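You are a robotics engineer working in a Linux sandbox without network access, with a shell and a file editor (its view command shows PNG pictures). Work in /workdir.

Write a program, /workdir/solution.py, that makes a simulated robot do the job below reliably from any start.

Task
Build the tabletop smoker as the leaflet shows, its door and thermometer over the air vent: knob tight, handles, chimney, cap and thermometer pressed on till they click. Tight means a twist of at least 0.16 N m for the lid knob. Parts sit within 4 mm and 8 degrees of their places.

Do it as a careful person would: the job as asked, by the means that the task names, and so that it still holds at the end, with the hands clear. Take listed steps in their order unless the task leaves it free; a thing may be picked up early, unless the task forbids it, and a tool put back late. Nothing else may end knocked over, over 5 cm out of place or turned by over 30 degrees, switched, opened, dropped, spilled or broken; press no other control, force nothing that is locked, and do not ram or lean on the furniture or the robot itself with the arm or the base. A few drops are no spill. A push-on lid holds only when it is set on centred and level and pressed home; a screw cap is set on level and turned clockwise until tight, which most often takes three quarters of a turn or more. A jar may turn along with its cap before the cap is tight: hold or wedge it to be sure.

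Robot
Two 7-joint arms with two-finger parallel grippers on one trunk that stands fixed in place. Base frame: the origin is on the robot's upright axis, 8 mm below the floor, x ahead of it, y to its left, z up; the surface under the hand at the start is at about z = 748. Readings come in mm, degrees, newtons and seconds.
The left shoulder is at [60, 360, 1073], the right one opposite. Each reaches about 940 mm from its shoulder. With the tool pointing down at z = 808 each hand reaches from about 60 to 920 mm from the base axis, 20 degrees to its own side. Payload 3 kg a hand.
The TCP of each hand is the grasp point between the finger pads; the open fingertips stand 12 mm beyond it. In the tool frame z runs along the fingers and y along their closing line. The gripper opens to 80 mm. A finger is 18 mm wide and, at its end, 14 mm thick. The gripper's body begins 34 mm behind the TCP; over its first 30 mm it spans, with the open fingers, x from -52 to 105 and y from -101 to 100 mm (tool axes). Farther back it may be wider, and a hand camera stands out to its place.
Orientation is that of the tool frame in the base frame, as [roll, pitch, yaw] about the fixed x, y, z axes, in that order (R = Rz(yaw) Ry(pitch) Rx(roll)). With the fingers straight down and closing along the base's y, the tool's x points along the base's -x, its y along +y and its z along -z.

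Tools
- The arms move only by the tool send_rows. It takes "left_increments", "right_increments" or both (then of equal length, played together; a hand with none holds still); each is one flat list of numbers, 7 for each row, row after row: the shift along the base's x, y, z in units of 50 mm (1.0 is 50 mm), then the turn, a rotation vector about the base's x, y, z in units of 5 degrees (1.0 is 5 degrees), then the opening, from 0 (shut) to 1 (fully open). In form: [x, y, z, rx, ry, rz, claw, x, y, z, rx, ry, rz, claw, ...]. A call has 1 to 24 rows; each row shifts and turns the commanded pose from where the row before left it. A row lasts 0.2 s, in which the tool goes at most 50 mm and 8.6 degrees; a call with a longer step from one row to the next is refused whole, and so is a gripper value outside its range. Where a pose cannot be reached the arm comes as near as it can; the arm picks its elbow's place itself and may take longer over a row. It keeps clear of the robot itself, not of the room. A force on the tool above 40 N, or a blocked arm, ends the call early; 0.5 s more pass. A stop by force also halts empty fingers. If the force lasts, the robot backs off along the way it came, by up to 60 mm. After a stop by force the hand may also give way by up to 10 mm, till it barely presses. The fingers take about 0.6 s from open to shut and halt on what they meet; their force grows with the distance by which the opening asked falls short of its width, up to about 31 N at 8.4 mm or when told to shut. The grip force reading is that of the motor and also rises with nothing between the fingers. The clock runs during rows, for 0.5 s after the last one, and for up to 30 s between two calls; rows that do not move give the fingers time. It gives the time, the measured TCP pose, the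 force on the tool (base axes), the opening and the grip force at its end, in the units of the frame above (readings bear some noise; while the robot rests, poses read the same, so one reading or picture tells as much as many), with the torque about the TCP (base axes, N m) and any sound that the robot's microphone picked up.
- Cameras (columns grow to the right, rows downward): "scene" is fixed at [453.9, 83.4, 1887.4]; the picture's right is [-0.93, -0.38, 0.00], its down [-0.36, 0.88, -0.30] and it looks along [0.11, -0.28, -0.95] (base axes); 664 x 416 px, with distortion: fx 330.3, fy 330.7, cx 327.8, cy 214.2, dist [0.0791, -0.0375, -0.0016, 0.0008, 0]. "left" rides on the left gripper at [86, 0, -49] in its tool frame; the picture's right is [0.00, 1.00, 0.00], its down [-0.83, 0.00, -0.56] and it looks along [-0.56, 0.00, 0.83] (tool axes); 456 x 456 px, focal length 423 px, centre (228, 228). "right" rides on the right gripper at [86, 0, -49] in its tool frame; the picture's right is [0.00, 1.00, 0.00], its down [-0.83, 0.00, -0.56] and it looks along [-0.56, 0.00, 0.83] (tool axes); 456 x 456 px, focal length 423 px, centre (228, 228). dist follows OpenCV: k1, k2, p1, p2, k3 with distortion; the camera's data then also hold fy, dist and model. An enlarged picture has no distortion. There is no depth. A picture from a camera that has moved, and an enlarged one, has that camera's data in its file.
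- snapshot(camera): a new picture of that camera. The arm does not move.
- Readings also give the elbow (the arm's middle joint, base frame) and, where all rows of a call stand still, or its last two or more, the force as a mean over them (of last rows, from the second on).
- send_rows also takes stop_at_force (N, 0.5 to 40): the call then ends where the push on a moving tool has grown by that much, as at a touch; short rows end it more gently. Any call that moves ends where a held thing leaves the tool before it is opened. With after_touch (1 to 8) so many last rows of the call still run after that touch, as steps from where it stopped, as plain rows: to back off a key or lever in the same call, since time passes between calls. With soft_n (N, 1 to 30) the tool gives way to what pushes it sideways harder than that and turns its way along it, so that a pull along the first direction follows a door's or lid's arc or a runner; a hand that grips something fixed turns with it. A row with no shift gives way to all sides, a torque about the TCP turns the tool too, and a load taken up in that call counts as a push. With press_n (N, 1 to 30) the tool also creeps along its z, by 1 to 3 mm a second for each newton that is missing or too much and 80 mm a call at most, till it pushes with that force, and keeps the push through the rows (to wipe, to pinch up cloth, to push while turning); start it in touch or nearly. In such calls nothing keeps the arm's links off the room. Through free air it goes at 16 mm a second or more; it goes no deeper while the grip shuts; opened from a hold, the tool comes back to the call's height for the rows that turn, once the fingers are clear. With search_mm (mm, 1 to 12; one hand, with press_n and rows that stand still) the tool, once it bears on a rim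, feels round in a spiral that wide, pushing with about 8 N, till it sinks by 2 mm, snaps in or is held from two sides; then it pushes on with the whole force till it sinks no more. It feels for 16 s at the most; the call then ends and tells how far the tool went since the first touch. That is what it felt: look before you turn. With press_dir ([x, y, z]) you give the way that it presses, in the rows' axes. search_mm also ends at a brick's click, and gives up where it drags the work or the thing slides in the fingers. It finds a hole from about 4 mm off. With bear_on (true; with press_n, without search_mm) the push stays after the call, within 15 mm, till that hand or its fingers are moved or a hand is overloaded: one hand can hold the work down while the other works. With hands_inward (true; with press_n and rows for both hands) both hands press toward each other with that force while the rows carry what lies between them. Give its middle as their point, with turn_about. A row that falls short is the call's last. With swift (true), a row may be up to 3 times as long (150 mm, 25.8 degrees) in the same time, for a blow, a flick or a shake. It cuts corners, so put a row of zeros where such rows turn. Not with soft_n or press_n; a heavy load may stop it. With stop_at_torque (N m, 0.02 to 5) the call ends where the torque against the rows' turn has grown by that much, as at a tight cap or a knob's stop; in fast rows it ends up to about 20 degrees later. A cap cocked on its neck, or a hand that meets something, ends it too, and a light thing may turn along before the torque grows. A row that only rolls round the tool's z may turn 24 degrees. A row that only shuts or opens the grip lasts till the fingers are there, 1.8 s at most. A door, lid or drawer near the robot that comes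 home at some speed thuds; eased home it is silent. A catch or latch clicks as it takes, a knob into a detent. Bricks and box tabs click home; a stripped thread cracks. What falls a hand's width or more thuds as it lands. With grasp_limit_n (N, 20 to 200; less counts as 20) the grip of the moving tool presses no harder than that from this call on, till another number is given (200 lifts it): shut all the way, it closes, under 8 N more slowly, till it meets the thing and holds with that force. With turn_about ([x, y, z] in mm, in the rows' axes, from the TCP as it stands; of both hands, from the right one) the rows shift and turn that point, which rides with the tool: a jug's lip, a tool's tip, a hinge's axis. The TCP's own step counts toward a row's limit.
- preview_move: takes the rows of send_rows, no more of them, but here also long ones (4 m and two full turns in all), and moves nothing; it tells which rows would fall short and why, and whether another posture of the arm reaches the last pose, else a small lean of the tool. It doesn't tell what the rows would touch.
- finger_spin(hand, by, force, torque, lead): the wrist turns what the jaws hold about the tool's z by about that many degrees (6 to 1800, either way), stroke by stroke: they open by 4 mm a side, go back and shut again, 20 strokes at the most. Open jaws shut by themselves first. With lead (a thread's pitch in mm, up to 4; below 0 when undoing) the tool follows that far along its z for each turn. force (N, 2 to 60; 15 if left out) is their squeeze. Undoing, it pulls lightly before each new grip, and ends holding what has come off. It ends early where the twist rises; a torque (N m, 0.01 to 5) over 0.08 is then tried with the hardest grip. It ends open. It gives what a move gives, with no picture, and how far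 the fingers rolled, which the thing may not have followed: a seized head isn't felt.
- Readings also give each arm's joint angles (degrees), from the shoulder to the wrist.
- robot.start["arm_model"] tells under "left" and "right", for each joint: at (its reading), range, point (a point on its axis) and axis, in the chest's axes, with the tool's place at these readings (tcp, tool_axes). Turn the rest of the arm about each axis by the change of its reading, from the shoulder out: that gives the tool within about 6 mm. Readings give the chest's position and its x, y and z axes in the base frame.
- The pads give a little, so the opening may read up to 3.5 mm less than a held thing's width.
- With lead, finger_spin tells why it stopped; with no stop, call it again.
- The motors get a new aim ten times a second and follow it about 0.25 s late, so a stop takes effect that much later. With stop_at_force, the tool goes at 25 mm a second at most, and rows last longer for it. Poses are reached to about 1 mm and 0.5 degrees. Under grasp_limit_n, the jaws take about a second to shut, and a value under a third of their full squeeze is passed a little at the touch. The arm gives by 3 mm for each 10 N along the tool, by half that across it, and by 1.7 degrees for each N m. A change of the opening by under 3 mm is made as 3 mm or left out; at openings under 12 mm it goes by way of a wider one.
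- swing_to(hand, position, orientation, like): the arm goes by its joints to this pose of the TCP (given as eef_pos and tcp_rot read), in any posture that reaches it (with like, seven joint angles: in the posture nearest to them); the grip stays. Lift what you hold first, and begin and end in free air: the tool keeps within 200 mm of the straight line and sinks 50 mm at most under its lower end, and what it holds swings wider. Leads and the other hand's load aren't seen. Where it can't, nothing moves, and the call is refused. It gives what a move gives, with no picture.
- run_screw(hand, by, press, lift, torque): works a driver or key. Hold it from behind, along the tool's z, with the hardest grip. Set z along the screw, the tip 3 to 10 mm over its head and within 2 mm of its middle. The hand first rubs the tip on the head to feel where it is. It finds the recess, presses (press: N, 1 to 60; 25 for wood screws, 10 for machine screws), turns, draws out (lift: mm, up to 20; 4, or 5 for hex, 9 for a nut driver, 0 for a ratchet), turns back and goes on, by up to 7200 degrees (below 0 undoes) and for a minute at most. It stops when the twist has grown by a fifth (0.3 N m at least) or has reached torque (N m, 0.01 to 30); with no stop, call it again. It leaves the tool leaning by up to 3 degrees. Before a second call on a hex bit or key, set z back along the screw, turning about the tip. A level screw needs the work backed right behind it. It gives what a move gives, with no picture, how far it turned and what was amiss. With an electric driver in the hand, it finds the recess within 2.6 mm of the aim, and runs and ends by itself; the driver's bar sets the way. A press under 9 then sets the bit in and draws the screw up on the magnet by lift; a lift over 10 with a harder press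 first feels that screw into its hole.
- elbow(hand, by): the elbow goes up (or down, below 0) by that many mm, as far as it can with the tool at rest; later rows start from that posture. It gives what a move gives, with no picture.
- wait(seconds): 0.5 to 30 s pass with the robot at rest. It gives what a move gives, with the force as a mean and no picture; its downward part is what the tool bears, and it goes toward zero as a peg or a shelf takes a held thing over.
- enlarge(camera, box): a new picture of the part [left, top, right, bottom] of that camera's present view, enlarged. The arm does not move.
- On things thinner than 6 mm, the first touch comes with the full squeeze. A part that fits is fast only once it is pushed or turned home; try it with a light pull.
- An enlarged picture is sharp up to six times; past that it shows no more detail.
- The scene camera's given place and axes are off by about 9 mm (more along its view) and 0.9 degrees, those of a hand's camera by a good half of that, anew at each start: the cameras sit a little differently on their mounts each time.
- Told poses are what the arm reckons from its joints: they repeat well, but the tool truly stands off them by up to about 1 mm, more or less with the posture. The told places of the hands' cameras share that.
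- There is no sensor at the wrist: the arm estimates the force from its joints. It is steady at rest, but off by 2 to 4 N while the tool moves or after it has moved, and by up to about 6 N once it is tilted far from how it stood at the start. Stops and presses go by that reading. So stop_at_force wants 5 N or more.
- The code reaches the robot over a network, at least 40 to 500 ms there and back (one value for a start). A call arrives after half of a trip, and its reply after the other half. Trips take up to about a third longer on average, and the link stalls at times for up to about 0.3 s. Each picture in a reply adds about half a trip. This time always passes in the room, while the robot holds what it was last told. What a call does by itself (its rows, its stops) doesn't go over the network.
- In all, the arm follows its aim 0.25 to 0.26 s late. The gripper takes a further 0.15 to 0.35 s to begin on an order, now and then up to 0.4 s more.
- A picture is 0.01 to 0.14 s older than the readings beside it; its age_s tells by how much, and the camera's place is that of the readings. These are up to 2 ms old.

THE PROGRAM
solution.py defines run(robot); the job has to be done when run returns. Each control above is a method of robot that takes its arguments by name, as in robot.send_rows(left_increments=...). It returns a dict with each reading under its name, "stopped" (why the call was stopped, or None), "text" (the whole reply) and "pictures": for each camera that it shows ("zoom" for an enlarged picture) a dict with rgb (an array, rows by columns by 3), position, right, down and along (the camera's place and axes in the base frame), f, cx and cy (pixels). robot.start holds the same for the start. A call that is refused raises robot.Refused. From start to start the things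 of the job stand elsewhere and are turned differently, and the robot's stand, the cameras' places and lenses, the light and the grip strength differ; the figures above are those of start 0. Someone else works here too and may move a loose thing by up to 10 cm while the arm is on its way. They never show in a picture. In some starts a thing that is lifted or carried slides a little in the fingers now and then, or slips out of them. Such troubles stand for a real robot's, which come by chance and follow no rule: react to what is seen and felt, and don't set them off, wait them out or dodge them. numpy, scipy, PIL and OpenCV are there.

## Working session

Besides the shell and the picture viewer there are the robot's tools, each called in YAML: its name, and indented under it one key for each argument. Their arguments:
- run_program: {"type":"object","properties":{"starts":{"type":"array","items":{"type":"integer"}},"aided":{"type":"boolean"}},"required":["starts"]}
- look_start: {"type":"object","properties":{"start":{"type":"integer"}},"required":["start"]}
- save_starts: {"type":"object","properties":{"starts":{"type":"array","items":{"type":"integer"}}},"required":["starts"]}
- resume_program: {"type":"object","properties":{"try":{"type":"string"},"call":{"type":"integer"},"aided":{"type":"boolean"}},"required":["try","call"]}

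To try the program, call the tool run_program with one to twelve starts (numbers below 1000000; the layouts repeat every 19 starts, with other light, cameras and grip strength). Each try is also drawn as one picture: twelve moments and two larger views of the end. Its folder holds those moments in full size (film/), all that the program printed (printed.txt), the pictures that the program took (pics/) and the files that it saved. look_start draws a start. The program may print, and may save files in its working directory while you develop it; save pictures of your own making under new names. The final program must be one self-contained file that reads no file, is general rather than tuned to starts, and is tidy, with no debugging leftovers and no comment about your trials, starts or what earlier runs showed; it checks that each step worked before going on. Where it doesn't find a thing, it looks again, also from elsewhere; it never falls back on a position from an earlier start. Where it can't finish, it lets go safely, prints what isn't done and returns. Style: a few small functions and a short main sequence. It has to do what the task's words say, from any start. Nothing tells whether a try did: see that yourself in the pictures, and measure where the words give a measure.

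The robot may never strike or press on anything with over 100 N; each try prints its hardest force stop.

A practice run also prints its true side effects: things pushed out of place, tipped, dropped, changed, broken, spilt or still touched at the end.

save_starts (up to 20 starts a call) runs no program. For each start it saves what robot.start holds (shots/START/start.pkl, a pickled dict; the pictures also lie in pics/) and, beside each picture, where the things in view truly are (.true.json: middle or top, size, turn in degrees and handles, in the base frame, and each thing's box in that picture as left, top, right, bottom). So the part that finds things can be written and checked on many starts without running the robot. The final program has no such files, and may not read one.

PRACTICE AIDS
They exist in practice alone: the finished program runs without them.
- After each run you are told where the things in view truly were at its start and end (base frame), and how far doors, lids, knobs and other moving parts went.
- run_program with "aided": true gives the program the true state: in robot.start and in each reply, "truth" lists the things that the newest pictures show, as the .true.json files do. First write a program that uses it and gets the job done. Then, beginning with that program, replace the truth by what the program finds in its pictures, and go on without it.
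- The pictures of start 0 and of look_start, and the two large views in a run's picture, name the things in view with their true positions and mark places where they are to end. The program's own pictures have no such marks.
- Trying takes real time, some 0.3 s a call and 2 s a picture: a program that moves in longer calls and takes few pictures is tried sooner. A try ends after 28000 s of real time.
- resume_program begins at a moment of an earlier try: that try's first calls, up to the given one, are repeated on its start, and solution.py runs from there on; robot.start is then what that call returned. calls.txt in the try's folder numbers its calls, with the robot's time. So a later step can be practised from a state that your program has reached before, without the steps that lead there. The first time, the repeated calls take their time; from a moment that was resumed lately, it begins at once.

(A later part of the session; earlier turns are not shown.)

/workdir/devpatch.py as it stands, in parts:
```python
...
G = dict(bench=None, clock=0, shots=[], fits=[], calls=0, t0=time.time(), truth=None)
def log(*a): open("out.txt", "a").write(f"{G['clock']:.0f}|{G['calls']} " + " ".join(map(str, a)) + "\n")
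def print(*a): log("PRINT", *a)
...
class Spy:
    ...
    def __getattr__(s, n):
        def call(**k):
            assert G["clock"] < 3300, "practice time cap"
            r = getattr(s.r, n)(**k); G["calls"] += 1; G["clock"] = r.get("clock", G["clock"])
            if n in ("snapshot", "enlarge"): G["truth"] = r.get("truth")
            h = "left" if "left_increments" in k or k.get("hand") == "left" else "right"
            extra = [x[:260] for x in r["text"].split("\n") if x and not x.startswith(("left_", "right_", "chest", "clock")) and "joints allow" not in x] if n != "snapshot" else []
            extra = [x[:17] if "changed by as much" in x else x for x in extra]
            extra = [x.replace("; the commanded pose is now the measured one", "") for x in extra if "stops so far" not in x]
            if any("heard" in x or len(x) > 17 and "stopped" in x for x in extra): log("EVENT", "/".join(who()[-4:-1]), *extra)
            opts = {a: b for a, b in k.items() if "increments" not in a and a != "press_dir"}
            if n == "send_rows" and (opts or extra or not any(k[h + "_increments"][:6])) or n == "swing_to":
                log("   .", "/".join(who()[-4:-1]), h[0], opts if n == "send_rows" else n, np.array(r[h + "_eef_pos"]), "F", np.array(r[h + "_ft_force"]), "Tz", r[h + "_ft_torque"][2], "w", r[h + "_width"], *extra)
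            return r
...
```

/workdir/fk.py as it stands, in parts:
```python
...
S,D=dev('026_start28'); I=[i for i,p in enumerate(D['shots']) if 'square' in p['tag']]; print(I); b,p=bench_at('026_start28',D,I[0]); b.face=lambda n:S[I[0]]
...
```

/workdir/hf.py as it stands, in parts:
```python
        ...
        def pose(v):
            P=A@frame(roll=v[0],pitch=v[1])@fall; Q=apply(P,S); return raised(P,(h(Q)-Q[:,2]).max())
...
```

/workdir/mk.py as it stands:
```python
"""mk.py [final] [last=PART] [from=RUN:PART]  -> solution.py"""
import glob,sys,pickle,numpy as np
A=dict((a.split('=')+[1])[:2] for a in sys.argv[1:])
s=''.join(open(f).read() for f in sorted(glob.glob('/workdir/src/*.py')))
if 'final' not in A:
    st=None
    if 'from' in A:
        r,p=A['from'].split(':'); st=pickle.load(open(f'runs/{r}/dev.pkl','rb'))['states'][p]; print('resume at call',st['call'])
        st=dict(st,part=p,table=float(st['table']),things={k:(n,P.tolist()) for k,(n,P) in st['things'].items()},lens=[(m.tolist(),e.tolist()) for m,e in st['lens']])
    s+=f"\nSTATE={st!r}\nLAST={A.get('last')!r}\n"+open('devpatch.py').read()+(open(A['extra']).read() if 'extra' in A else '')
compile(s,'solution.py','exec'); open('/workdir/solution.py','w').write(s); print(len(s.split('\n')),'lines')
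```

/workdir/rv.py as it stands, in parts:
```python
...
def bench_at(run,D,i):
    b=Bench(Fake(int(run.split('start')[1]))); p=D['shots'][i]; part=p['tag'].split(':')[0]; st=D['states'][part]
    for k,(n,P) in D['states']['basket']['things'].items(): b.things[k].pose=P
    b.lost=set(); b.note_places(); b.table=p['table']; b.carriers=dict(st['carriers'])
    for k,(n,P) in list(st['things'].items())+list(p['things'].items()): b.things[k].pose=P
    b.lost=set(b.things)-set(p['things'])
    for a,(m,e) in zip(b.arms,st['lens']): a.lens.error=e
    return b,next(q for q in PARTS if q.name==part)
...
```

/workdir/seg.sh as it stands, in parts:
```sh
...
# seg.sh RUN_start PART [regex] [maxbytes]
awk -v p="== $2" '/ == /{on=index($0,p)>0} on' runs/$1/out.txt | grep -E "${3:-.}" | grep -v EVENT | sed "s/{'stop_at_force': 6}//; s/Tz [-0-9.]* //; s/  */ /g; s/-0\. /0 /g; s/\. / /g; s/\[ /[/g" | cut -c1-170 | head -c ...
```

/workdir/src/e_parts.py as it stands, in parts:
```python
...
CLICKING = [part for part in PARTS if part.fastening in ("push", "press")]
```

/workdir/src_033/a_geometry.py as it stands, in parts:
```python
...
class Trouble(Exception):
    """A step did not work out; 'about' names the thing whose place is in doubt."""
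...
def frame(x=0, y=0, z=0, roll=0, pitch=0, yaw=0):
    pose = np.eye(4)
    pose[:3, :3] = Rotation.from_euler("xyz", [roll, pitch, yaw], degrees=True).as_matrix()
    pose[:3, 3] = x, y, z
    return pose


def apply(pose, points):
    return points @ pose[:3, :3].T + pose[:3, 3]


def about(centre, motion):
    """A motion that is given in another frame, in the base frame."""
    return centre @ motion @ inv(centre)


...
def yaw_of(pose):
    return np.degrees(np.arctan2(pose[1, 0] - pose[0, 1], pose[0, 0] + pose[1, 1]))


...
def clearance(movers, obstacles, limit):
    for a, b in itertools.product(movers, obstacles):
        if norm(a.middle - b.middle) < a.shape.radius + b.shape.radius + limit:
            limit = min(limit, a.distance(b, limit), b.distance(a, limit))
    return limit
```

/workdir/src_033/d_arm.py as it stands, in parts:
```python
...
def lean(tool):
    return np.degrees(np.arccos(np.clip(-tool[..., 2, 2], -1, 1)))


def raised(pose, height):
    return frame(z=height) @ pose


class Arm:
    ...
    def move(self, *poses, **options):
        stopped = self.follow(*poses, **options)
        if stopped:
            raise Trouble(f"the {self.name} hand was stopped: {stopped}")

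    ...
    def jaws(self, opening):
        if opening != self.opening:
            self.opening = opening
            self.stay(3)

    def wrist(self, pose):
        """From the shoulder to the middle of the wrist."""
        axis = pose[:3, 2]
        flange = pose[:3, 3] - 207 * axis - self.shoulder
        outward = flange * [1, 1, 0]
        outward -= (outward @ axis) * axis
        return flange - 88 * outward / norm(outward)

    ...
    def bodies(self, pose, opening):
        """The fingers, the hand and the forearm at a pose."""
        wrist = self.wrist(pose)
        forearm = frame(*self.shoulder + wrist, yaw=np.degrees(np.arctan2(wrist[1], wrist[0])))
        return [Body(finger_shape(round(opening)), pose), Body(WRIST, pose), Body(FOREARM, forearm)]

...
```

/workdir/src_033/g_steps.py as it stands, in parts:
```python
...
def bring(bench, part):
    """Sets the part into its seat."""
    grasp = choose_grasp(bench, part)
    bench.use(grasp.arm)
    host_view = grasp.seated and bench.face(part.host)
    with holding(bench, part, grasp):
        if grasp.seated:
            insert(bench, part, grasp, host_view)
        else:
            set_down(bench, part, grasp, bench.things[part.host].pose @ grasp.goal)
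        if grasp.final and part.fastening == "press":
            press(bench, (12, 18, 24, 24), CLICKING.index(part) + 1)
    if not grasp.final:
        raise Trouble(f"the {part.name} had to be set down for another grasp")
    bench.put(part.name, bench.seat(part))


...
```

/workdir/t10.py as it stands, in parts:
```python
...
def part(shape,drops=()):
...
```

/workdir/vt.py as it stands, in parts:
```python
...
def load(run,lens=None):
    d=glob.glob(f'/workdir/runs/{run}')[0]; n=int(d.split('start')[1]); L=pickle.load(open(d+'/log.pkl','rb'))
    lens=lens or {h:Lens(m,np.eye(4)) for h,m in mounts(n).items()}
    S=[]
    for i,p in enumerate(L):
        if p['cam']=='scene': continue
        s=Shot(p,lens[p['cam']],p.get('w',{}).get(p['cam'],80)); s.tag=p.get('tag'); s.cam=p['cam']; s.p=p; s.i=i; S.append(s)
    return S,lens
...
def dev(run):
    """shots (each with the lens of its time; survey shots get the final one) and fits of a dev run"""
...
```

```bash
cd /workdir && export OMP_NUM_THREADS=1 OPENBLAS_NUM_THREADS=1; tail -c +6001 devpatch.py | head -c 2500; cat > x_inj.py <<'E'

_take, _install, _choose = take, install, choose_grasp
G["cap"] = 6000
class Skip(Exception): pass
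def take(bench, part, grasp):
    _take(bench, part, grasp); arm = grasp.arm
    if "todo" not in G:
        G["rng"] = rng = np.random.default_rng(int(bench.table * 1000))
        G["todo"] = ["door", str(rng.choice(["left handle", "right handle"]))] + [str(x) for x in rng.choice(["knob", "chimney", "cap", "thermometer"], 2, replace=False)]
        log("PRINT will drop", G["todo"])
    if part.name in G["todo"]:
        G["todo"].remove(part.name); rng = G["rng"]; P = bench.things[part.name].pose
        side = frame(yaw=yaw_of(P) + 90 * ("handle" in part.name) + rng.choice([0, 180]) + rng.normal(0, 20))[:3, 0] * rng.uniform(5, 12)
        up = 25 if part.name in ("chimney", "thermometer") else 0
        arm.move(raised(arm.pose, up), frame(*side + [0, 0, up - 5]) @ arm.pose, pace=10)
        arm.jaws(grasp.grip.opening); raise Trouble("practice drop")
def choose_grasp(bench, part):
    try: return _choose(bench, part)
    except Trouble as t:
        G["none"] += 1
        if G["none"] > 1: raise Skip(t)
        raise
def install(bench, part):
    G["none"] = 0
    try:
        if part.host in G.setdefault("skipped", []): raise Skip("no host")
        _install(bench, part)
    except (Trouble, Skip) as t:
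        log("PRINT SKIP", t); G["skipped"].append(part.name)
        if not part.tumbles: raise Trouble(t)
        if part in CLICKING: bench.arms[0].sounds += "snap" * (CLICKING.index(part) + 1 - bench.clicks)
E
sed -i 's/assert G\["clock"\] < 3300/assert G["clock"] < G.get("cap", 3300)/' devpatch.py; rm mkinj.py; rm -rf src_034; cp -r src src_034; python3 mk.py extra=x_inj.py; df -h . | tail -1
```

```text
error) for a in b.arms]} missing {b.lost} rss {resource.getrusage(resource.RUSAGE_SELF).ru_maxrss >> 10}", Bench)
_init = Bench.__init__
def bench_init(s, robot):
    G["bench"] = s; _init(s, robot)
    if STATE:
        s.table, s.arm = STATE["table"], s.arms[STATE["arm"]]; s.things = {k: Body(globals()[n], np.array(p)) for k, (n, p) in STATE["things"].items()}
        for a, (m, e) in zip(s.arms, STATE["lens"]): a.lens = Lens(np.array(m), np.array(e))
        s.places = [np.array(p) for p in STATE.get("places", [])]; s.survey = lambda: None; s.lost, s.carriers, s.arms[0].sounds = STATE["lost"], STATE["carriers"], STATE["clicks"] * "snap"
        del PARTS[:[p.name for p in PARTS].index(STATE["part"])]
    if LAST: del PARTS[[p.name for p in PARTS].index(LAST) + 1:]
Bench.__init__ = bench_init
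_run = run
def run(robot):
    try: _run(Spy(robot))
    except Exception: log("CRASH", traceback.format_exc())
    finally:
        log(f"END real {time.time() - G['t0']:.0f} cpu {time.process_time():.0f} rss {resource.getrusage(resource.RUSAGE_SELF).ru_maxrss >> 10}")
        pickle.dump({k: G.get(k) for k in ("shots", "fits", "states")}, open("dev.pkl", "wb"))
1702 lines
/dev/vda        252G   14G   68G  18% /
```

run_program:
  starts: [140,141,142,143,144,145,146,147]

```text
start 140: the simulator could not run this start; take another

start 141: the program ran to its end; ended at 4432 s after 1909 calls; force stops 0; side effects: none; picture: runs/034_start141/film.png
truly, at the start (base frame, mm): fire bowl middle [704.0, -257.0, 795.0], turned -111.0 degrees; charcoal basket middle [624.0, -52.0, 766.0], turned -133.0 degrees; hickory chunk middle [508.0, -137.0, 763.0], turned 173.0 degrees; smoker barrel middle [923.0, -143.0, 811.0], turned -116.0 degrees; fire door middle [409.0, -390.0, 789.0], turned -126.0 degrees; water pan middle [360.0, -656.0, 777.0], turned -172.0 degrees; cooking grate middle [723.0, 152.0, 758.0], turned -103.0 degrees; smoker lid middle [600.0, -465.0, 780.0], turned -106.0 degrees; side handle middle [617.0, -668.0, 768.0], turned -139.0 degrees; side handle middle [579.0, -701.0, 768.0], turned -139.0 degrees; lid knob middle [435.0, -503.0, 762.0], turned -164.0 degrees; chimney middle [488.0, -283.0, 785.0], turned -126.0 degrees; chimney cap middle [454.0, -330.0, 769.0], turned -126.0 degrees; lid thermometer middle [524.0, -235.0, 781.0], turned -126.0 degrees; parts stand middle [461.0, -320.0, 768.0], turned -126.0 degrees
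truly, at the end (base frame, mm): fire bowl middle [707.0, -258.0, 795.0], turned -111.0 degrees; smoker barrel middle [700.0, -253.0, 899.0], turned -111.0 degrees; fire door middle [616.0, -220.0, 891.0], turned 69.0 degrees; smoker lid middle [706.0, -255.0, 992.0], turned -110.0 degrees; side handle middle [746.0, -150.0, 942.0], turned 69.0 degrees; lid knob middle [706.0, -255.0, 1030.0], turned -126.0 degrees; chimney middle [523.0, -317.0, 766.0], turned -141.0 degrees; chimney cap middle [454.0, -329.0, 769.0], turned -126.0 degrees; lid thermometer middle [663.0, -239.0, 1011.0], turned -111.0 degrees

start 142: the program ran to its end; ended at 3115 s after 1382 calls; force stops 0; side effects: none; picture: runs/034_start142/film.png
truly, at the start (base frame, mm): fire bowl middle [699.0, 137.0, 789.0], turned -73.0 degrees; charcoal basket middle [501.0, 248.0, 760.0], turned -79.0 degrees; hickory chunk middle [501.0, 79.0, 757.0], turned 54.0 degrees; smoker barrel middle [807.0, 378.0, 805.0], turned -69.0 degrees; fire door middle [651.0, -146.0, 783.0], turned -54.0 degrees; water pan middle [736.0, -378.0, 771.0], turned 138.0 degrees; cooking grate middle [443.0, 461.0, 752.0], turned -63.0 degrees; smoker lid middle [782.0, -73.0, 774.0], turned -73.0 degrees; side handle middle [876.0, -208.0, 762.0], turned -73.0 degrees; side handle middle [890.0, -256.0, 762.0], turned -73.0 degrees; lid knob middle [816.0, -292.0, 756.0], turned 144.0 degrees; chimney middle [575.0, -37.0, 779.0], turned -54.0 degrees; chimney cap middle [608.0, -84.0, 763.0], turned -54.0 degrees; lid thermometer middle [541.0, 12.0, 775.0], turned -54.0 degrees; skin spout middle [507.0, 677.0, 789.0], turned 96.0 degrees; parts stand middle [601.0, -74.0, 762.0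], turned -54.0 degrees
truly, at the end (base frame, mm): fire bowl middle [700.0, 137.0, 789.0], turned -73.0 degrees; smoker barrel middle [691.0, 133.0, 893.0], turned -72.0 degrees; fire door middle [604.0, 106.0, 885.0], turned 107.0 degrees; smoker lid middle [697.0, 136.0, 986.0], turned -71.0 degrees; side handle middle [662.0, 243.0, 936.0], turned -73.0 degrees; side handle middle [731.0, 28.0, 936.0], turned 108.0 degrees; lid knob middle [697.0, 136.0, 1024.0], turned 162.0 degrees; chimney middle [608.0, 0.0, 760.0], turned -37.0 degrees; chimney cap middle [608.0, -84.0, 763.0], turned -54.0 degrees; lid thermometer middle [654.0, 121.0, 1005.0], turned -57.0 degrees; hopper middle [363.0, 650.0, 776.0], turned -73.0 degrees

start 143: the simulator could not run this start; take another

start 144: the program ran to its end; ended at 5663 s after 2512 calls; force stops 0; side effects: smoker flue on the floor; picture: runs/034_start144/film.png
truly, at the start (base frame, mm): fire bowl middle [609.0, 381.0, 784.0], turned -70.0 degrees; charcoal basket middle [433.0, 519.0, 755.0], turned -60.0 degrees; hickory chunk middle [335.0, 445.0, 752.0], turned -144.0 degrees; smoker barrel middle [608.0, 649.0, 800.0], turned -59.0 degrees; fire door middle [506.0, 88.0, 778.0], turned -70.0 degrees; water pan middle [646.0, -102.0, 766.0], turned -106.0 degrees; cooking grate middle [337.0, 691.0, 747.0], turned -60.0 degrees; smoker lid middle [699.0, 168.0, 769.0], turned -66.0 degrees; side handle middle [834.0, 44.0, 757.0], turned -54.0 degrees; side handle middle [863.0, 4.0, 757.0], turned -54.0 degrees; lid knob middle [507.0, -46.0, 751.0], turned 81.0 degrees; chimney middle [462.0, 213.0, 774.0], turned -70.0 degrees; chimney cap middle [482.0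, 160.0, 758.0], turned -70.0 degrees; lid thermometer middle [442.0, 270.0, 770.0], turned -70.0 degrees; parts stand middle [477.0, 171.0, 757.0], turned -70.0 degrees
truly, at the end (base frame, mm): fire bowl middle [610.0, 381.0, 784.0], turned -70.0 degrees; smoker barrel middle [599.0, 379.0, 888.0], turned -70.0 degrees; fire door middle [514.0, 347.0, 880.0], turned 110.0 degrees; smoker lid middle [603.0, 380.0, 981.0], turned -70.0 degrees; side handle middle [862.0, 22.0, 759.0], turned -54.0 degrees; side handle middle [644.0, 274.0, 931.0], turned -68.0 degrees; lid knob middle [603.0, 380.0, 1019.0], turned 99.0 degrees; chimney cap middle [481.0, 160.0, 758.0], turned -70.0 degrees; lid thermometer middle [574.0, 299.0, 752.0], turned 48.0 degrees

start 145: the simulator could not run this start; take another

start 146: the program ran to its end; ended at 5805 s after 2492 calls; force stops 0; side effects: none; picture: runs/034_start146/film.png
truly, at the start (base frame, mm): fire bowl middle [682.0, -268.0, 785.0], turned -90.0 degrees; charcoal basket middle [634.0, -89.0, 757.0], turned -81.0 degrees; hickory chunk middle [509.0, -93.0, 754.0], turned -107.0 degrees; smoker barrel middle [865.0, -109.0, 802.0], turned -101.0 degrees; fire door middle [379.0, -416.0, 780.0], turned -121.0 degrees; water pan middle [359.0, -692.0, 768.0], turned -103.0 degrees; cooking grate middle [668.0, 134.0, 749.0], turned -103.0 degrees; smoker lid middle [578.0, -492.0, 771.0], turned -113.0 degrees; side handle middle [548.0, -634.0, 758.0], turned -83.0 degrees; side handle middle [554.0, -684.0, 758.0], turned -83.0 degrees; lid knob middle [570.0, -755.0, 753.0], turned 70.0 degrees; chimney middle [449.0, -303.0, 776.0], turned -121.0 degrees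; chimney cap middle [419.0, -352.0, 760.0], turned -121.0 degrees; lid thermometer middle [480.0, -252.0, 772.0], turned -121.0 degrees; parts stand middle [426.0, -342.0, 759.0], turned -121.0 degrees; handle rest middle [551.0, -659.0, 746.0], turned -83.0 degrees
truly, at the end (base frame, mm): fire bowl middle [683.0, -268.0, 785.0], turned -90.0 degrees; smoker barrel middle [673.0, -266.0, 890.0], turned -90.0 degrees; fire door middle [502.0, -145.0, 739.0], turned 135.0 degrees; smoker lid middle [679.0, -266.0, 983.0], turned -91.0 degrees; side handle middle [679.0, -153.0, 932.0], turned 90.0 degrees; side handle middle [679.0, -379.0, 932.0], turned -91.0 degrees; lid knob middle [679.0, -266.0, 1021.0], turned 114.0 degrees; chimney cap middle [420.0, -352.0, 760.0], turned -121.0 degrees; lid thermometer middle [633.0, -265.0, 1002.0], turned 10.0 degrees

start 147: the simulator could not run this start; take another
```

```bash
cd /workdir; ls -d runs/034*; for d in runs/034*; do echo "## $d"; [ -f $d/out.txt ] && grep -a "PRINT\|FOUND\|END\|CRASH" $d/out.txt | sed -e 's/review FOUND/F/' -e 's/PRINT//' -e 's/  */ /g' -e 's/had to be set down for another grasp/RELAY/' -e 's/|[0-9]*//' | cut -c1-75 | tr '\n' ';' | head -c 2900; echo; done; free -m
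```

```text
runs/034_start140
runs/034_start141
runs/034_start142
runs/034_start143
runs/034_start144
runs/034_start145
runs/034_start146
runs/034_start147
## runs/034_start140
182 will drop ['door', 'left handle', 'thermometer', 'cap'];478 door: practice drop;609 F door [ 560.6 -339.8 753.5] tilt 98;826 left handle: practice drop;962 F left handle [ 909. -432.5 757.4] tilt 91;
## runs/034_start141
164 will drop ['door', 'left handle', 'cap', 'chimney'];261 chunk: the right hand was stopped: stopped in row 5 (right hand): the h;378 F chunk [ 558.7 -149.4 764.3] tilt 91;469 chunk: the chunk RELAY;585 F chunk [ 509.9 -135.9 764.2] tilt 92;682 chunk: the chunk RELAY;802 F chunk [673.2 49. 764.5] tilt 1;1106 door: practice drop;1230 F door [ 407.1 -386.7 771.8] tilt 89;1430 left handle: practice drop;1558 F left handle [ 599.6 -681.9 760.7] tilt 94;1667 left handle: the left handle RELAY;1802 F left handle [672.6 49.3 754.4] tilt 91;1885 left handle: something is in the way of the right hand;2028 F left handle [672.6 49.4 754.4] tilt 90;2110 left handle: the right hand was stopped: stopped in row 1 (right hand);2254 F left handle [672.8 49.3 754.5] tilt 89;2336 left handle: the right hand was stopped: stopped in row 1 (right hand);2477 F left handle [672.7 49.2 754.8] tilt 89;2824 pan: the right hand was stopped: stopped in row 14 (right hand): the h;2950 F pan [ 359.7 -655.8 777.6] tilt 0;3234 lid: the right hand was stopped: stopped in row 6 (right hand): the he;3364 F lid [ 590.6 -455.7 781. ] tilt 0;4007 chimney: practice drop;4138 F chimney [ 523.2 -316.4 766. ] tilt 77;4138 chimney: no hand can take the chimney where it is;4302 F chimney [ 523.5 -316.7 766.1] tilt 76;4302 SKIP no hand can take the chimney where it is;4302 SKIP no host;4427 The smoker is built.;4432 END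 real 6076 cpu 851 rss 702;
## runs/034_start142
170 will drop ['door', 'right handle', 'cap', 'chimney'];439 door: practice drop;557 F door [ 633.5 -159.1 757.4] tilt 115;658 door: the door RELAY;779 F door [502.4 247.8 742.2] tilt 86;912 door: the door does not sit right;1081 F door [602.2 108.8 883.8] tilt 1;1302 right handle: practice drop;1439 F right handle [ 916.6 -304.2 747.2] tilt 93;1549 right handle: the right handle RELAY;1681 F right handle [500.5 162.9 747.7] tilt 93;2678 chimney: practice drop;2809 F chimney [607.6 -0.4 759.2] tilt 103;2809 chimney: no hand can bring the chimney to its seat;2976 F chimney [607.3 -0.6 759.6] tilt 104;2976 SKIP no hand can bring the chimney to its seat;2976 SKIP no host;3108 The smoker is built.;3115 END real 5607 cpu 1228 rss 673;
## runs/034_start143
181 will drop ['door', 'left handle', 'cap', 'knob'];459 door: practice drop;585 F door [ 567.2 -228.5 752.9] tilt 111;692 door: the door RELAY;820 F door [515.3 264.5 740.3] tilt 86;
## runs/034_start144
169 basket: the left hand was stopped: stopped in row 6 (left hand): the he;280 F basket [434.4 511.5 754.7] tilt 0;334 will drop ['door', 'left handle', 'chimney', 'knob'];577 door: practice drop;696 F door [479.8 77.8 749.1] tilt 102;872 left handle: practice drop;982 left handle: the left handle is nowhere to be seen;1142 left handle: the left handle is nowhere to be seen;1278 left handle: the left handle is nowhere to be seen;1412 left handle: the left handle is nowhere to be seen;1543 left handle: the left handle is nowhere to be seen;1677 left handle: the left handle is nowhere to be seen;1808 left handle: the left handle is nowhere to be seen;1943 left handle: the left handle is nowhere to be seen;1943 SKIP the left handle could not be fitted;2145 pan: the pan is not where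 it was expected;2267 F pan [694.3 -23.5 765.5] tilt 0;2634 knob: practice drop;2757 F knob [502.4 -47.5 750.8] tilt 0;3281 chimney: practice drop;3400 F chimney [509.3 225.9 754. ] tilt 77;3492 chimney: the left hand was stopped: stopped in row 17 (left hand): the;3623 chimney: the chimney is nowhere to be seen;3746 chimney: the chimney is nowhere to be seen;3868 chimney: the chimney is nowhere to be seen;3985 chimney: the chimney is nowhere to be seen;4104 chimney: the chimney is nowhere to be seen;4223 chimney: the chimney is nowhere to be seen;4340 chimney: the chimney is nowhere to be seen;4340 SKIP the chimney could not be fitted;4340 SKIP no host;4411 thermometer: the left hand was stopped: stopped in row 5 (left hand): ;4538 thermometer: the thermometer is nowhere to be seen;4669 F thermometer [447.7 272. 760.6] tilt 10;4720 thermometer: the thermometer is not where it was expected;4847 F thermometer [451.1 268.8 760.8] tilt 15;4901 thermometer: the thermometer is not where it was expected;5023 F thermometer [453.4 264. 760.4] tilt 23;5078 thermometer: the thermometer is not where it was expected;5200 thermometer: the thermometer is nowhere to be seen;5331 F thermometer [456.8 268.3 756.8] tilt 31;5331 thermometer: no hand can take the thermometer where it is;5491 thermometer: the thermometer is nowhere to be seen;5622 thermometer: the thermometer is nowhere to be seen;5622 SKIP the thermometer could not be fitted;5622 The smoker is built.;5663 END real 7106 cpu 1255 rss 839;
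## runs/034_start145
178 will drop ['door', 'left handle', 'cap', 'chimney'];458 door: practice drop;577 F door [ 618.2 -238. 779. ] tilt 3;767 left handle: practice drop;893 F left handle [ 901.3 -362.7 749.9] tilt 89;
## runs/034_start146
160 will drop ['door', 'left handle', 'thermometer', 'chimney'];421 door: practice drop;542 F door [ 359.2 -410. 751.7] tilt 105;592 door: something is in the way of the left hand;704 F door [ 357.6 -409.8 753.3] tilt 115;765 door: something is in the way of the left hand;880 F door [ 357.7 -409.8 754.7] tilt 116;1002 door: something is in the way of the left hand;1160 F door [ 358.3 -409.4 752.4] tilt 113;1279 door: the door RELAY;1420 F door [509.3 -92.8 739. ] tilt 86;1486 door: the door is not where it was expected;1618 F door [ 500.5 -146. 738.9] tilt 86;1763 door: something is in the way of the right hand;1895 F door [ 501.2 -145.8 739. ] tilt 86;2034 door: something is in the way of the right hand;2168 F door [ 501.3 -145.2 739.1] tilt 86;2304 door: something is in the way of the right hand;2304 SKIP the door could not be fitted;2351 left handle: practice drop;2475 F left handle [ 506.4 -593.1 742.9] tilt 88;2578 left handle: the left handle RELAY;2710 F left handle [587.3 20.1 743.4] tilt 90;3748 chimney: practice drop;3876 F chimney [ 487.7 -159. 748.6] tilt 90;3915 chimney: the chimney is not where it was expected;4051 F chimney [ 487.7 -158.9 748.8] tilt 89;4106 chimney: the chimney is not where it was expected;4240 F chimney [ 488.1 -158.6 749.1] tilt 89;4295 chimney: the chimney is not where it was expected;4431 F chimney [ 486.8 -159.3 748.5] tilt 90;4501 chimney: the chimney is not where it was expected;4633 F chimney [ 486.8 -159.6 748.9] tilt 89;4691 chimney: the chimney is not where it was expected;4828 F chimney [ 487.4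 -159.5 748.8] tilt 89;4893 chimney: the chimney is not where it was expected;5036 F chimney [ 504.6 -145.1 755.5] tilt 76;5088 chimney: the chimney is not where it was expected;5215 F chimney [ 504.1 -142.6 748.7] tilt 90;5267 chimney: the chimney is not where it was expected;5267 SKIP the chimney could not be fitted;5267 SKIP no host;5311 thermometer: practice drop;5441 F thermometer [ 406.4 -175.1 763.6] tilt 177;5530 thermometer: the thermometer RELAY;5659 F thermometer [669.2 130.8 753.6] tilt 91;5797 The smoker is built.;5805 END real 8117 cpu 1540 rss 892;
## runs/034_start147
159 will drop ['door', 'right handle', 'cap', 'thermometer'];423 door: practice drop;528 F door [ 371.5 -376.7 749.5] tilt 99;584 door: something is in the way of the left hand;696 F door [ 370.8 -376.6 749.2] tilt 102;752 door: something is in the way of the left hand;861 F door [ 371. -376.4 749.3] tilt 101;918 door: something is in the way of the left hand;1031 F door [ 370.9 -376.6 749.2] tilt 101;
               total        used        free      shared  buff/cache   available
Mem:            3984         384        3411          13         438        3600
Swap:              0           0           0
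```

```bash
cd /workdir
for r in 141 146 147; do echo "## $r"; grep -a -B4 "in the way\|stopped in row 1 " runs/034_start$r/out.txt | grep -av "let_go\|^--" | sed -e 's/  */ /g' -e "s/{'stop_at_force': 6}//" | cut -c1-330 | head -n 14 | head -c 2600; done
```

```text
## 141
1883|832 EVENT reach/feel/follow the right forearm leant on something, up to 28 N stopped in row 3 (right hand): the arm was blocked (forearm on something outside)
1883|832 . reach/feel/follow r  [640.8 27.8 797.5] F [-1.1 -2.3 -0.2] Tz 0.09 w 80.2 the right forearm leant on something, up to 28 N stopped in row 3 (right hand): the arm was blocked (forearm on something outside)
1883|832 feel reach off [-2.7 6.1 11.3]
1885|833 PRINT left handle: something is in the way of the right hand
2103|914 . aim/move/follow r {} [642. 22.8 786.8] F [-0.5 -1.5 -2.4] Tz -0.1 w 80.2 the right forearm leant on something, up to 13 N
2104|915 . aim/move/follow r {} [643.6 21.6 786.9] F [-0.6 -2. -1.9] Tz -0.12 w 80.2 the right forearm leant on something, up to 16 N
2105|916 . aim/move/follow r {} [644.3 22.3 787. ] F [-0.9 -2.5 -1.5] Tz -0.08 w 80.2 the right forearm leant on something, up to 13 N
2107|918 fit#51 locate HANDLE [206, 207] by [ 0.3 -0.9 -1.3 0.8 0.8 0.3] at [683.4 59.5 753. -45.9] score [0.26, 0.32]
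2109|919 EVENT aim/move/follow the right forearm leant on something, up to 30 N stopped in row 1 (right hand): the arm was blocked (forearm on something outside)
2109|919 . aim/move/follow r {} [643.2 24. 788.4] F [-0.9 -2.1 -2.8] Tz -0.07 w 80.2 the right forearm leant on something, up to 30 N stopped in row 1 (right hand): the arm was blocked (forearm on something outside)
2110|920 PRINT left handle: the right hand was stopped: stopped in row 1 (right hand): the arm was blocked (forearm on something outside); the commanded pose is now the measured one
2295|990 . fit_part/bring/use l swing_to [ 390.4 589.9 1200. ] F [-1. -0.2 2.1] Tz 0.11 w 43.7
2302|993 fit#52 locate BARREL [228] by [ 0.7 -0.7 0.1 -0. -0. -0.2] at [ 703.7 -255.8 833.7 -21.5] score [0.41]
2309|996 fit#53 locate HANDLE [229] by [-0.3 0.8 -0. 0. 0. -0.3] at [683.1 60.8 754.3 -45.1] score [0.26]
## 146
589|305 . reach/feel/follow l  [ 342.2 -363.6 940.9] F [ 0.1 -1.2 -0.4] Tz 0.07 w 38.1 left hand out of reach, approached as far as the arm can: row 1 (row 1: the arm would meet the other arm; short by 4.0 mm and 1.0 degrees)
589|305 feel reach off [ 30. 7.7 165.2]
592|307 PRINT door: something is in the way of the left hand
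763|382 . reach/feel/follow l  [ 324.1 -390.1 927.7] F [-0.6 -0.7 0.4] Tz 0.15 w 37.8 left hand out of reach, approached as far as the arm can: row 1 (row 1: the arm would meet the other arm; short by 4.0 mm and 0.0 degrees)
763|382 feel reach off [ 0. 0.1 142.9]
765|384 PRINT door: something is in the way of the left hand
992|482 feel reach off [-1. -0.5 -0.8]
999|486 . set_down/feel/follow l  [ 331. -393.4 751.6] F [-1.7 -0.4 3.8] Tz 0.24 w 23.1
999|486 feel set_down off [-0.2 0.2 1.7]
1002|488 PRINT door: something is in the way of the left hand
1751|785 feel reach off [-0.5 -0.2 0.1]
1760|789 . set_down/feel/follow r  [ 523.7 -123.8 751.6] F [-0.2 -1.1 -1.2] Tz 0.01 w 23.1 stopped in row 21
1760|789 feel set_down off [ 0.4 -0.4 3. ]
1763|791 PRINT door: something is in the way of the right hand
## 147
582|302 . reach/feel/follow l  [ 341.3 -347.5 956.7] F [ 1.1 0.8 -0.5] Tz 0.05 w 37.7 left hand out of reach, approached as far as the arm can: row 1 (row 1: the arm would meet the other arm; short by 5.0 mm and 0.0 degrees)
582|302 feel reach off [ 17.8 1.3 174.3]
584|304 PRINT door: something is in the way of the left hand
750|382 . reach/feel/follow l  [ 345.1 -348. 956.8] F [ 3. 1.4 -0.5] Tz -0.02 w 38.1 left hand out of reach, approached as far as the arm can: row 1 (row 1: the arm would meet the other arm; short by 4.0 mm and 0.0 degrees)
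750|382 feel reach off [ 24.2 1.5 177.5]
752|384 PRINT door: something is in the way of the left hand
916|461 . reach/feel/follow l  [ 344.4 -347.6 956.9] F [ 0.9 1.6 -0.2] Tz 0.08 w 37.7 left hand out of reach, approached as far as the arm can: row 1 (row 1: the arm would meet the other arm; short by 4.0 mm and 0.0 degrees)
916|461 feel reach off [ 23.4 1.7 177. ]
918|463 PRINT door: something is in the way of the left hand
```

```bash
cd /workdir && cat src/c_vision.py
```

```text
# ---------------------------------------------------------------- seeing

def camera_pose(picture):
    pose = frame(*picture["position"])
    pose[:3, :3] = Rotation.from_matrix(np.transpose([picture[k] for k in ("right", "down", "along")])).as_matrix()
    return pose


class Shot:
    """A hand camera's picture, kept as its edges."""

    def __init__(self, picture, lens, opening):
        self.lens, self.focal = lens, picture["f"]
        self.centre = np.array([picture["cx"], picture["cy"]]) - 0.5
        self.told = camera_pose(picture)
        self.fingers = Body(finger_shape(round(opening, 1)), self.told @ inv(lens.mount))
        self.blockers = [self.fingers]
        self.rgb = np.ascontiguousarray(picture["rgb"], np.uint8)
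        self.size = np.array(self.rgb.shape[1::-1])
        smooth = cv2.GaussianBlur(np.float32(self.rgb), (0, 0), 0.8)
        light = np.sqrt(cv2.GaussianBlur(smooth, (0, 0), 6) + 10)
        dx, dy = cv2.Scharr(smooth, -1, 1, 0) / light, cv2.Scharr(smooth, -1, 0, 1) / light
        self.tensor = np.dstack([(dx * dx).sum(2), (dx * dy).sum(2), (dy * dy).sum(2)])
        self.tensor /= np.median(self.tensor[..., 0] + self.tensor[..., 2]) + 1e-6
        self.maps = {}

    @property
    def pose(self):
        return self.told @ self.lens.error

    def project(self, points):
        local = apply(inv(self.pose), points)
        return local[..., :2] / np.maximum(local[..., 2:], 1) * self.focal + self.centre

    def shows(self, pixels, margin=3):
        return ((pixels > margin) & (pixels < self.size - 1 - margin)).all(-1)

    def pixel_size(self, body):
        return norm(body.middle - self.pose[:3, 3]) / self.focal

    def closeness(self, body):
        """By how much a near body's edges may stray by more pixels than a far one's."""
        return np.clip(0.6 / self.pixel_size(body), 1, 2)

    def outline(self, body, others=()):
        """The body's edge points in view, and their normals in the picture."""
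        eye, pixel = self.pose[:3, 3], self.pixel_size(body)
        if not self.shows(self.project(body.middle), -1.5 * body.shape.radius / pixel):
            return np.zeros((0, 3)), np.zeros((0, 2))
        edges = body.edges(max(3 * pixel, body.shape.radius / 50), eye)
        edges = edges[self.shows(self.project(edges[:, :3]))]
        for blocker in {body, *self.blockers, *others}:
            edges = edges[~blocker.hides(edges[:, :3], eye)]
        pixels = self.project(edges[:, :3])
        along = self.project(edges[:, :3] + 0.1 * edges[:, 3:]) - pixels
        normals = along[:, ::-1] * [1, -1] / (norm(along, axis=1, keepdims=True) + 1e-9)
        apart = np.unique(np.round(pixels / 1.5) @ [1, 4096], return_index=True)[1]
        return edges[apart, :3], normals[apart]

    def nearest_edges(self, points, normals, reach):
        """Where the picture has an edge across each normal, within so many pixels, and how clear it is."""
        steps = np.arange(-reach - 1, reach + 1.1, 0.5)
        pixels = self.project(points)
        probes = np.float32(pixels[:, None] + steps[:, None] * normals[:, None])
        slope, clear = edge_strength(cv2.remap(self.tensor, probes, None, cv2.INTER_CUBIC), normals[:, None])
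        before, here, after = slope[:, :-2], slope[:, 1:-1], slope[:, 2:]
        clear = clear[:, 1:-1] * ((here >= before) & (here > after))
        offset = steps[1:-1] + 0.25 * (after - before) / np.maximum(2 * here - before - after, 1e-6)
        best = np.arange(len(points)), (clear * np.exp(-(steps[1:-1] / reach) ** 2)).argmax(1)
        return pixels + offset[best].clip(-reach - 1, reach + 1)[:, None] * normals, clear[best]

    def edge_maps(self, blur):
        """For 12 directions: by how many per cent better than its surroundings a pixel fits an edge near by."""
        if blur not in self.maps:
            disc = cv2.getStructuringElement(cv2.MORPH_ELLIPSE, (2 * blur + 1,) * 2)
            maps = []
            for angle in np.arange(12) * np.pi / 12:
                near = cv2.dilate(edge_strength(self.tensor, np.float32([np.cos(angle), np.sin(angle)]))[1], disc)
                maps.append(cv2.GaussianBlur(near, (0, 0), 0.3 + blur / 2) - cv2.blur(near, (41, 41)))
            self.maps[blur] = np.pad(np.int8(np.multiply(maps, 100)), ((0, 0), (1, 1), (1, 1)))
        return self.maps[blur]


def edge_strength(tensor, normal):
    """The slope across an edge with this normal, and from 0 to 1 how clearly there is one."""
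    x, y = normal[..., 0], normal[..., 1]
    across = tensor[..., 0] * x * x + 2 * tensor[..., 1] * x * y + tensor[..., 2] * y * y
    along = tensor[..., 0] + tensor[..., 2] - across
    clear = (across - 4 * along).clip(0)
    return np.sqrt(across.clip(0)), clear / (clear + 6)


@dataclass
class Lens:
    """A camera's told place on its tool, and how it truly sits off that."""
    mount: np.ndarray
    error: np.ndarray


def motions(amounts):
    """Frames from rows of x, y, z, roll, pitch and yaw."""
    frames = np.tile(np.eye(4), (len(amounts), 1, 1))
    frames[:, :3, :3] = Rotation.from_euler("xyz", amounts[:, 3:], degrees=True).as_matrix()
    frames[:, :3, 3] = amounts[:, :3]
    return frames


@functools.cache
def grid(step, *spans):
    """Shifts that fill a box about zero."""
    axes = [step * np.arange(-(span // step), span // step + 1) for span in (*spans, 0, 0, 0, 0)[:6]]
    return motions(np.stack(np.meshgrid(*axes), -1).reshape(-1, 6))


def scores(body, shots, moves, others, blur, count):
    """How well so many of the body's edge points fit the shots after each of some small moves."""
    total, seen = np.zeros(len(moves)), count / 3
    for shot in shots:
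        points, normals = shot.outline(body, others)
        some = np.random.default_rng(0).permutation(len(points))[:count]
        if len(some):
            direction = np.round(np.arctan2(normals[some, 1], normals[some, 0]) * 12 / np.pi).astype(int) % 12
            to_camera = np.float32(np.tensordot(inv(shot.pose)[:3], moves, (1, 1)))
            x, y, z = to_camera @ np.float32([*points[some].T, np.ones(len(some))])
            column, row = (np.int32(v * shot.focal / z + middle + 1.5).clip(0, size + 1)
                           for v, middle, size in zip((x, y), np.float32(shot.centre), shot.size))
            total += shot.edge_maps(round(blur * shot.closeness(body)))[direction, row, column].sum(1) / 100
            seen += len(some)
    return total / seen


def scan(body, shots, moves, others=(), blur=1, count=150):
    """The best score after one of the moves, and the body there."""
    marks = scores(body, shots, moves, others, blur, count)
    return marks.max(), Body(body.shape, moves[marks.argmax()] @ body.pose)


def ranked(scored):
    return sorted(scored, key=lambda entry: -entry[0])


def score(body, shots, others=(), count=300):
    return scan(body, shots, np.eye(4)[None], others, count=count)[0]


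def turned_to_fit(body, shots, others, span=180):
    """The round body, turned about its axis to where the most of its marks fit."""
    marks = body.shape.drawing(True)
    angle = max(range(-span, span + 1, 2), key=lambda yaw: score(
        Body(marks, body.pose @ frame(yaw=yaw)), shots, others, count=30000) - min(abs(yaw), 10) / 30000)
    return Body(body.shape, body.pose @ frame(yaw=angle))


def brownness(body, shots, others):
    """The share of the picture in and around the body that is about as brown as the table."""
    brown = [False]
    for shot, scale in itertools.product(shots, (0.7, 1.7)):
        pixels = shot.project(body.middle + scale * (shot.outline(body, others)[0] - body.middle))
        column, row = np.int32(pixels[shot.shows(pixels)]).T
        red, _, blue = shot.rgb[row, column].T + 5.0
        brown.extend(red > 1.35 * blue)
    return np.mean(brown)


def brass_ahead(lid, shots, others):
    """The lid, turned half round if that brings its grommet onto the browner of its two rings."""
    pose = max(lid.pose @ around(0, 180), key=lambda pose: brownness(Body(Shape(GROMMET), pose), shots, others))
    return Body(lid.shape, pose)


def match(body, shots, slack, others, centre=None):
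    """Tries poses within a few times the slack, ever closer around the best. Gives a score and the fitted body."""
    centre = frame(*body.middle) if centre is None else centre
    best, random = np.zeros((1, 6)), np.random.default_rng(0)
    for spread, blur in ((3, 3), (1.5, 2), (1, 2), (0.6, 1), (0.3, 1)):
        trials = random.choice(best, 3000) + random.normal(size=(3000, 6)) * random.uniform(0, spread, (3000, 1))
        marks = scores(body, shots, about(centre, motions(trials * slack)), others, blur, 150)
        best = trials[np.argsort(STRAY * norm(trials, axis=1) - marks)[:60]]
    near, far = (Body(body.shape, about(centre, frame(*amounts * slack)) @ body.pose) for amounts in (0 * best[0], best[0]))
    for found in (near, far):
        fit(found, shots, slack, others, centre)
    return ranked([(score(near, shots, others), near), (score(far, shots, others) - STRAY * norm(best[0]), far)])[0]


def shortlist(scored, count):
    """The best bodies, no more than a quarter of them at one place."""
    kept = []
    for _, body in ranked(scored):
        if len(kept) < count and sum(norm(body.middle - other.middle) < 25 for other in kept) < count / 4:
            kept.append(body)
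    return kept


def search(shape, poses, shots, slack, others):
    """Looks for the shape within 100 mm of each pose. Gives scores and bodies."""
    cells, rough = grid(68, 68, 68)[:, None] @ grid(4, 32, 32), []
    for pose in poses:
        marks = scores(Body(shape, pose), shots, np.concatenate(cells), (), blur=3, count=90).reshape(len(cells), -1)
        rough += [(own.max(), Body(shape, cell[own.argmax()] @ pose)) for cell, own in zip(cells, marks)]
    finer = (scan(body, shots, grid(2, 14, 14), others, blur=2, count=90) for body in shortlist(rough, 80))
    return [match(body, shots, slack, others) for body in shortlist(finer, 12)]


# By how much the x, y, z, roll, pitch and yaw of a thing are expected to be off.
STANDING = [3, 3, 0.3, 0.1, 0.1, 8]
PUSHED = [3, 3, 0.3, 0.1, 0.1, 1]
LEANING = [3, 3, 1, 3, 3, 8]
COCKED = [1, 1, 0.3, 1, 1, 1]
FALLEN = [3, 3, 3, 6, 6, 6]
HELD = [2, 0.5, 2, 1, 3, 1]
SHIFTED = [1, 1, 1, 0.01, 0.01, 0.01]
STRAY = 0.006  # what a pose that is off by so much has to gain in score


def adjust(sightings, place, slack):
    """Finds the numbers for place() that lay each (shot, body, others) on the picture's edges.

    slack tells how far each number is expected to lie from zero.
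    """
    def misses(trial):
        place(trial * slack)
        return np.concatenate([((shot.project(apply(body.pose, points)) - found) * normals).sum(1)
                               for shot, body, points, normals, found in matches])

    amounts, unit = np.zeros(len(slack)), np.eye(len(slack))
    for reach in (4, 3, 2, 1.5):
        matches, weights = [], []
        for shot, body, others in sightings:
            points, normals = shot.outline(body, others)
            if len(points):
                pixels = reach * shot.closeness(body)
                found, clear = shot.nearest_edges(points, normals, pixels)
                matches.append((shot, body, apply(inv(body.pose), points), normals * 2 / pixels, found))
                weights.extend(clear * min(1, np.sqrt(200 / len(points))))
        if not matches:
            break
        miss, step = misses(amounts), 0 * amounts
        slopes = np.transpose([(misses(amounts + 1e-6 * way) - miss) / 1e-6 for way in unit])
        for _ in range(8):
            trusted = slopes.T * (weights / (1 + (miss + slopes @ step) ** 2)) ** 2
            step = -np.linalg.solve(trusted @ slopes + unit, trusted @ miss + amounts)
        amounts += step
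        place(amounts * slack)
    return amounts * slack


def fit(body, shots, slack, others, centre=None):
    """Moves the body onto its edges, by shifts and turns in the centre's frame (by default upright at its foot)."""
    pose, centre = body.pose, frame(*body.pose[:3, 3]) if centre is None else centre

    def place(amounts):
        body.pose = about(centre, frame(*amounts)) @ pose

    adjust([(shot, body, others) for shot in shots], place, slack)


def crossing(first, second, pixels):
    """Where the rays through paired pixels of two shots meet, and by how much they miss."""
    a, b = (np.c_[(p - shot.centre) / shot.focal, np.ones(len(p))] @ shot.pose[:3, :3].T
            for shot, p in zip((first, second), pixels))
    base, across = second.pose[:3, 3] - first.pose[:3, 3], np.cross(a, b)
    depth = (np.cross(base, b) * across).sum(1) / (across ** 2).sum(1)
    return first.pose[:3, 3] + depth[:, None] * a, across @ base / norm(across, axis=1)


def common_spots(shots, table):
    """Pairs of shots with the pixels of spots on or over the table that both show."""
    sift = cv2.SIFT_create(1500, contrastThreshold=0.01, enable_precise_upscale=True)
    spots, pairs = {}, []
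    for shot in shots:
        grey = np.uint8(16 * np.sqrt(np.float32(cv2.cvtColor(shot.rgb, cv2.COLOR_RGB2GRAY))))
        keys, looks = sift.detectAndCompute(grey, None)
        if len(keys) > 1:
            spots[shot] = np.array([key.pt for key in keys]), np.sqrt(looks / looks.sum(1, keepdims=True))
    for a, b in itertools.combinations(spots, 2):
        twins = np.array([(best.queryIdx, best.trainIdx)
                          for best, second in cv2.BFMatcher().knnMatch(spots[a][1], spots[b][1], k=2)
                          if best.distance < 0.75 * second.distance], int).reshape(-1, 2)
        pixels = np.array([spots[a][0][twins[:, 0]], spots[b][0][twins[:, 1]]])
        points, miss = crossing(a, b, pixels)
        good = (abs(miss) < 35) & (abs(points[:, 2] - table - 40) < 100)
        if good.sum() >= 6:
            pairs.append((a, b, pixels[:, good]))
    return pairs


def centre_on_fingers(lens, shots, span):
    """Shifts the lens, by the span at most, to the place from which the fingers look as they do."""
    def marks(shifts):
        return sum(scores(shot.fingers, [shot], about(shot.pose, shifts), (), blur=2, count=150)
                   for shot in shots if shot.lens is lens)

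    shifts = grid(0.8, span, span, span)
    best = np.concatenate([marks(some) for some in np.array_split(shifts, 30)]).argmax()
    lens.error = lens.error @ inv(shifts[best])


def reconcile(lenses, pairs, slack):
    """Moves the lenses till the rays through paired pixels meet."""
    def misses(amounts):
        for lens, error, own in zip(lenses, errors, amounts.reshape(-1, 6)):
            lens.error = error @ frame(*own * slack)
        return np.concatenate([amounts] + [miss * min(1, np.sqrt(30 / len(miss)))
                                           for miss in (crossing(*pair)[1] for pair in pairs)])

    errors, amounts = [lens.error for lens in lenses], np.zeros(6 * len(lenses))
    for scale in (8, 2, 0.7):
        amounts = least_squares(misses, amounts, loss="cauchy", f_scale=scale).x
    misses(amounts)


def align_lenses(shots, lenses, table):
    """Corrects the lenses till the shots agree with the fingers and each other. Gives the table's height."""
    pairs = []
    for span, shift in ((18, 0.7), (5, 0)):
        for lens in lenses:
            centre_on_fingers(lens, shots, span)
        pairs = pairs or common_spots(shots, table)
        reconcile(lenses, pairs, [shift] * 3 + [0.6] * 3)
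    points, miss = (np.concatenate(part) for part in zip(*(crossing(*pair) for pair in pairs)))
    heights = points[(abs(miss) < 1.5) & (abs(points[:, 2] - table) < 35), 2]
    return heights[np.exp(-((heights - heights[:, None]) / 2) ** 2).sum(1).argmax()]


def fit_lenses(shots, lenses, bodies, table):
    """Fits the lenses, the table's height and the bodies' places together. Gives the height."""
    errors, poses = [lens.error for lens in lenses], [body.pose for body in bodies]

    def place(amounts):
        for lens, error, own in zip(lenses, errors, amounts[1:13].reshape(-1, 6)):
            lens.error = error @ frame(*own)
        for body, pose, (x, y, yaw) in zip(bodies, poses, amounts[13:].reshape(-1, 3)):
            body.pose = pose @ frame(x, y, amounts[0], yaw=yaw)

    sightings = [(shot, body, bodies) for shot in shots for body in (shot.fingers, *bodies)]
    return table + adjust(sightings, place, [5] + [2, 2, 2, 0.3, 0.3, 0.3] * 2 + [3, 3, 3] * len(bodies))[0]
```

```bash
cd /workdir && export OMP_NUM_THREADS=1 OPENBLAS_NUM_THREADS=1; cat fk.py | head -c 1200; cat > q3.py <<'E'
from rv import *
run='034_start141'; D=pickle.load(open(f'runs/{run}/dev.pkl','rb'))
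b,p=bench_at(run,D,207); s=D['shots'][207]; print(s['tag'],s['q'],s['tool'].round(2), lean(s['tool']))
arm=b.arms[1]; M=arm.robot.start['arm_model']['right']; print(M.keys())
J=M['joints'] if 'joints' in M else None
X=frame(z=1073.1)
for j,q in zip(J,s['q']):
    print(apply(X,np.array(j['point'])).round(), (X[:3,:3]@j['axis']).round(2))
    R=np.eye(4); R[:3,:3]=Rotation.from_rotvec(np.array(j['axis'])*(q-j['at']),degrees=True).as_matrix(); X=X@about(frame(*j['point']),R)
print('tcp',apply(X,np.array(M['tcp'])).round(),'my wrist',(arm.shoulder+arm.wrist(s['tool'])).round())
for k,h in enumerate(arm.bodies(s['tool'],80)): print(k,{n:round(clearance([h],[o],60)) for n,o in b.things.items() if clearance([h],[o],60)<60})
print(b.things['barrel'].pose[:3,3],b.table)
E
python3 q3.py 2>&1 | head -c 2500
```

```text
from rv import *
class Sim(Fake):
    def __init__(s,n): super().__init__(n); s.st=dict(s.start,stopped=None); s.n=0; s.w=30
    def send_rows(s,**k):
        h='left' if 'left_increments' in k else 'right'; P=frame(*s.st[h+'_eef_pos'],*s.st[h+'_tcp_rot'])
        for r in np.reshape(k[h+'_increments'],(-1,7))[:2 if s.n>21 and 'stop_at_torque' in k else 99]:
            assert norm(r[:3])<=1 and norm(r[3:6])*5<=8.6 and 0<=r[6]<=1,r
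            P[:3,3]+=r[:3]*50; P[:3,:3]=Rotation.from_rotvec(r[3:6]*5,degrees=True).as_matrix()@P[:3,:3]
        s.n+='stop_at_torque' in k
        s.st.update({h+'_eef_pos':P[:3,3],h+'_tcp_rot':Rotation.from_matrix(P[:3,:3]).as_euler('xyz',degrees=True),h+'_width':max(s.w,r[6]*80),'stopped':'torque' if s.n>22 and 'stop_at_torque' in k else None})
        if V: print(h,len(k[h+'_increments'])//7,P[:3,3],round(heading(P)),round(lean(P)),r[6]*80)
        return s.st
import rv; rv.Fake=Sim; V=0
S,D=dev('026_start28'); I=[i for i,p in enumerate(D['shots']) if 'square' in p['tag']]; print(I); b,p=bench_at('026_start28',D,I[0]); b.face=lambda n:S[I[0]]
b.carriers['knob']='lid'
tighten(b); print(b.arm.robot.n); V=1
b.arm.robot.w=69; turn_in_place(b,'barrel',HANleft handle:holding/take/take [-15.6, 66.1, 47.5, 96.0, -141.5, 13.0, -91.3] [[  0.48   0.7    0.54 644.2 ]
 [  0.48  -0.72   0.51  22.3 ]
 [  0.74   0.01  -0.67 786.9 ]
 [  0.     0.     0.     1.  ]] 47.61147320490735
dict_keys(['at', 'range', 'point', 'axis', 'slides', 'tcp', 'tool_axes'])
Traceback (most recent call last):
  File "/workdir/q3.py", line 7, in <module>
    for j,q in zip(J,s['q']):
               ~~~^^^^^^^^^^
TypeError: 'NoneType' object is not iterable
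```

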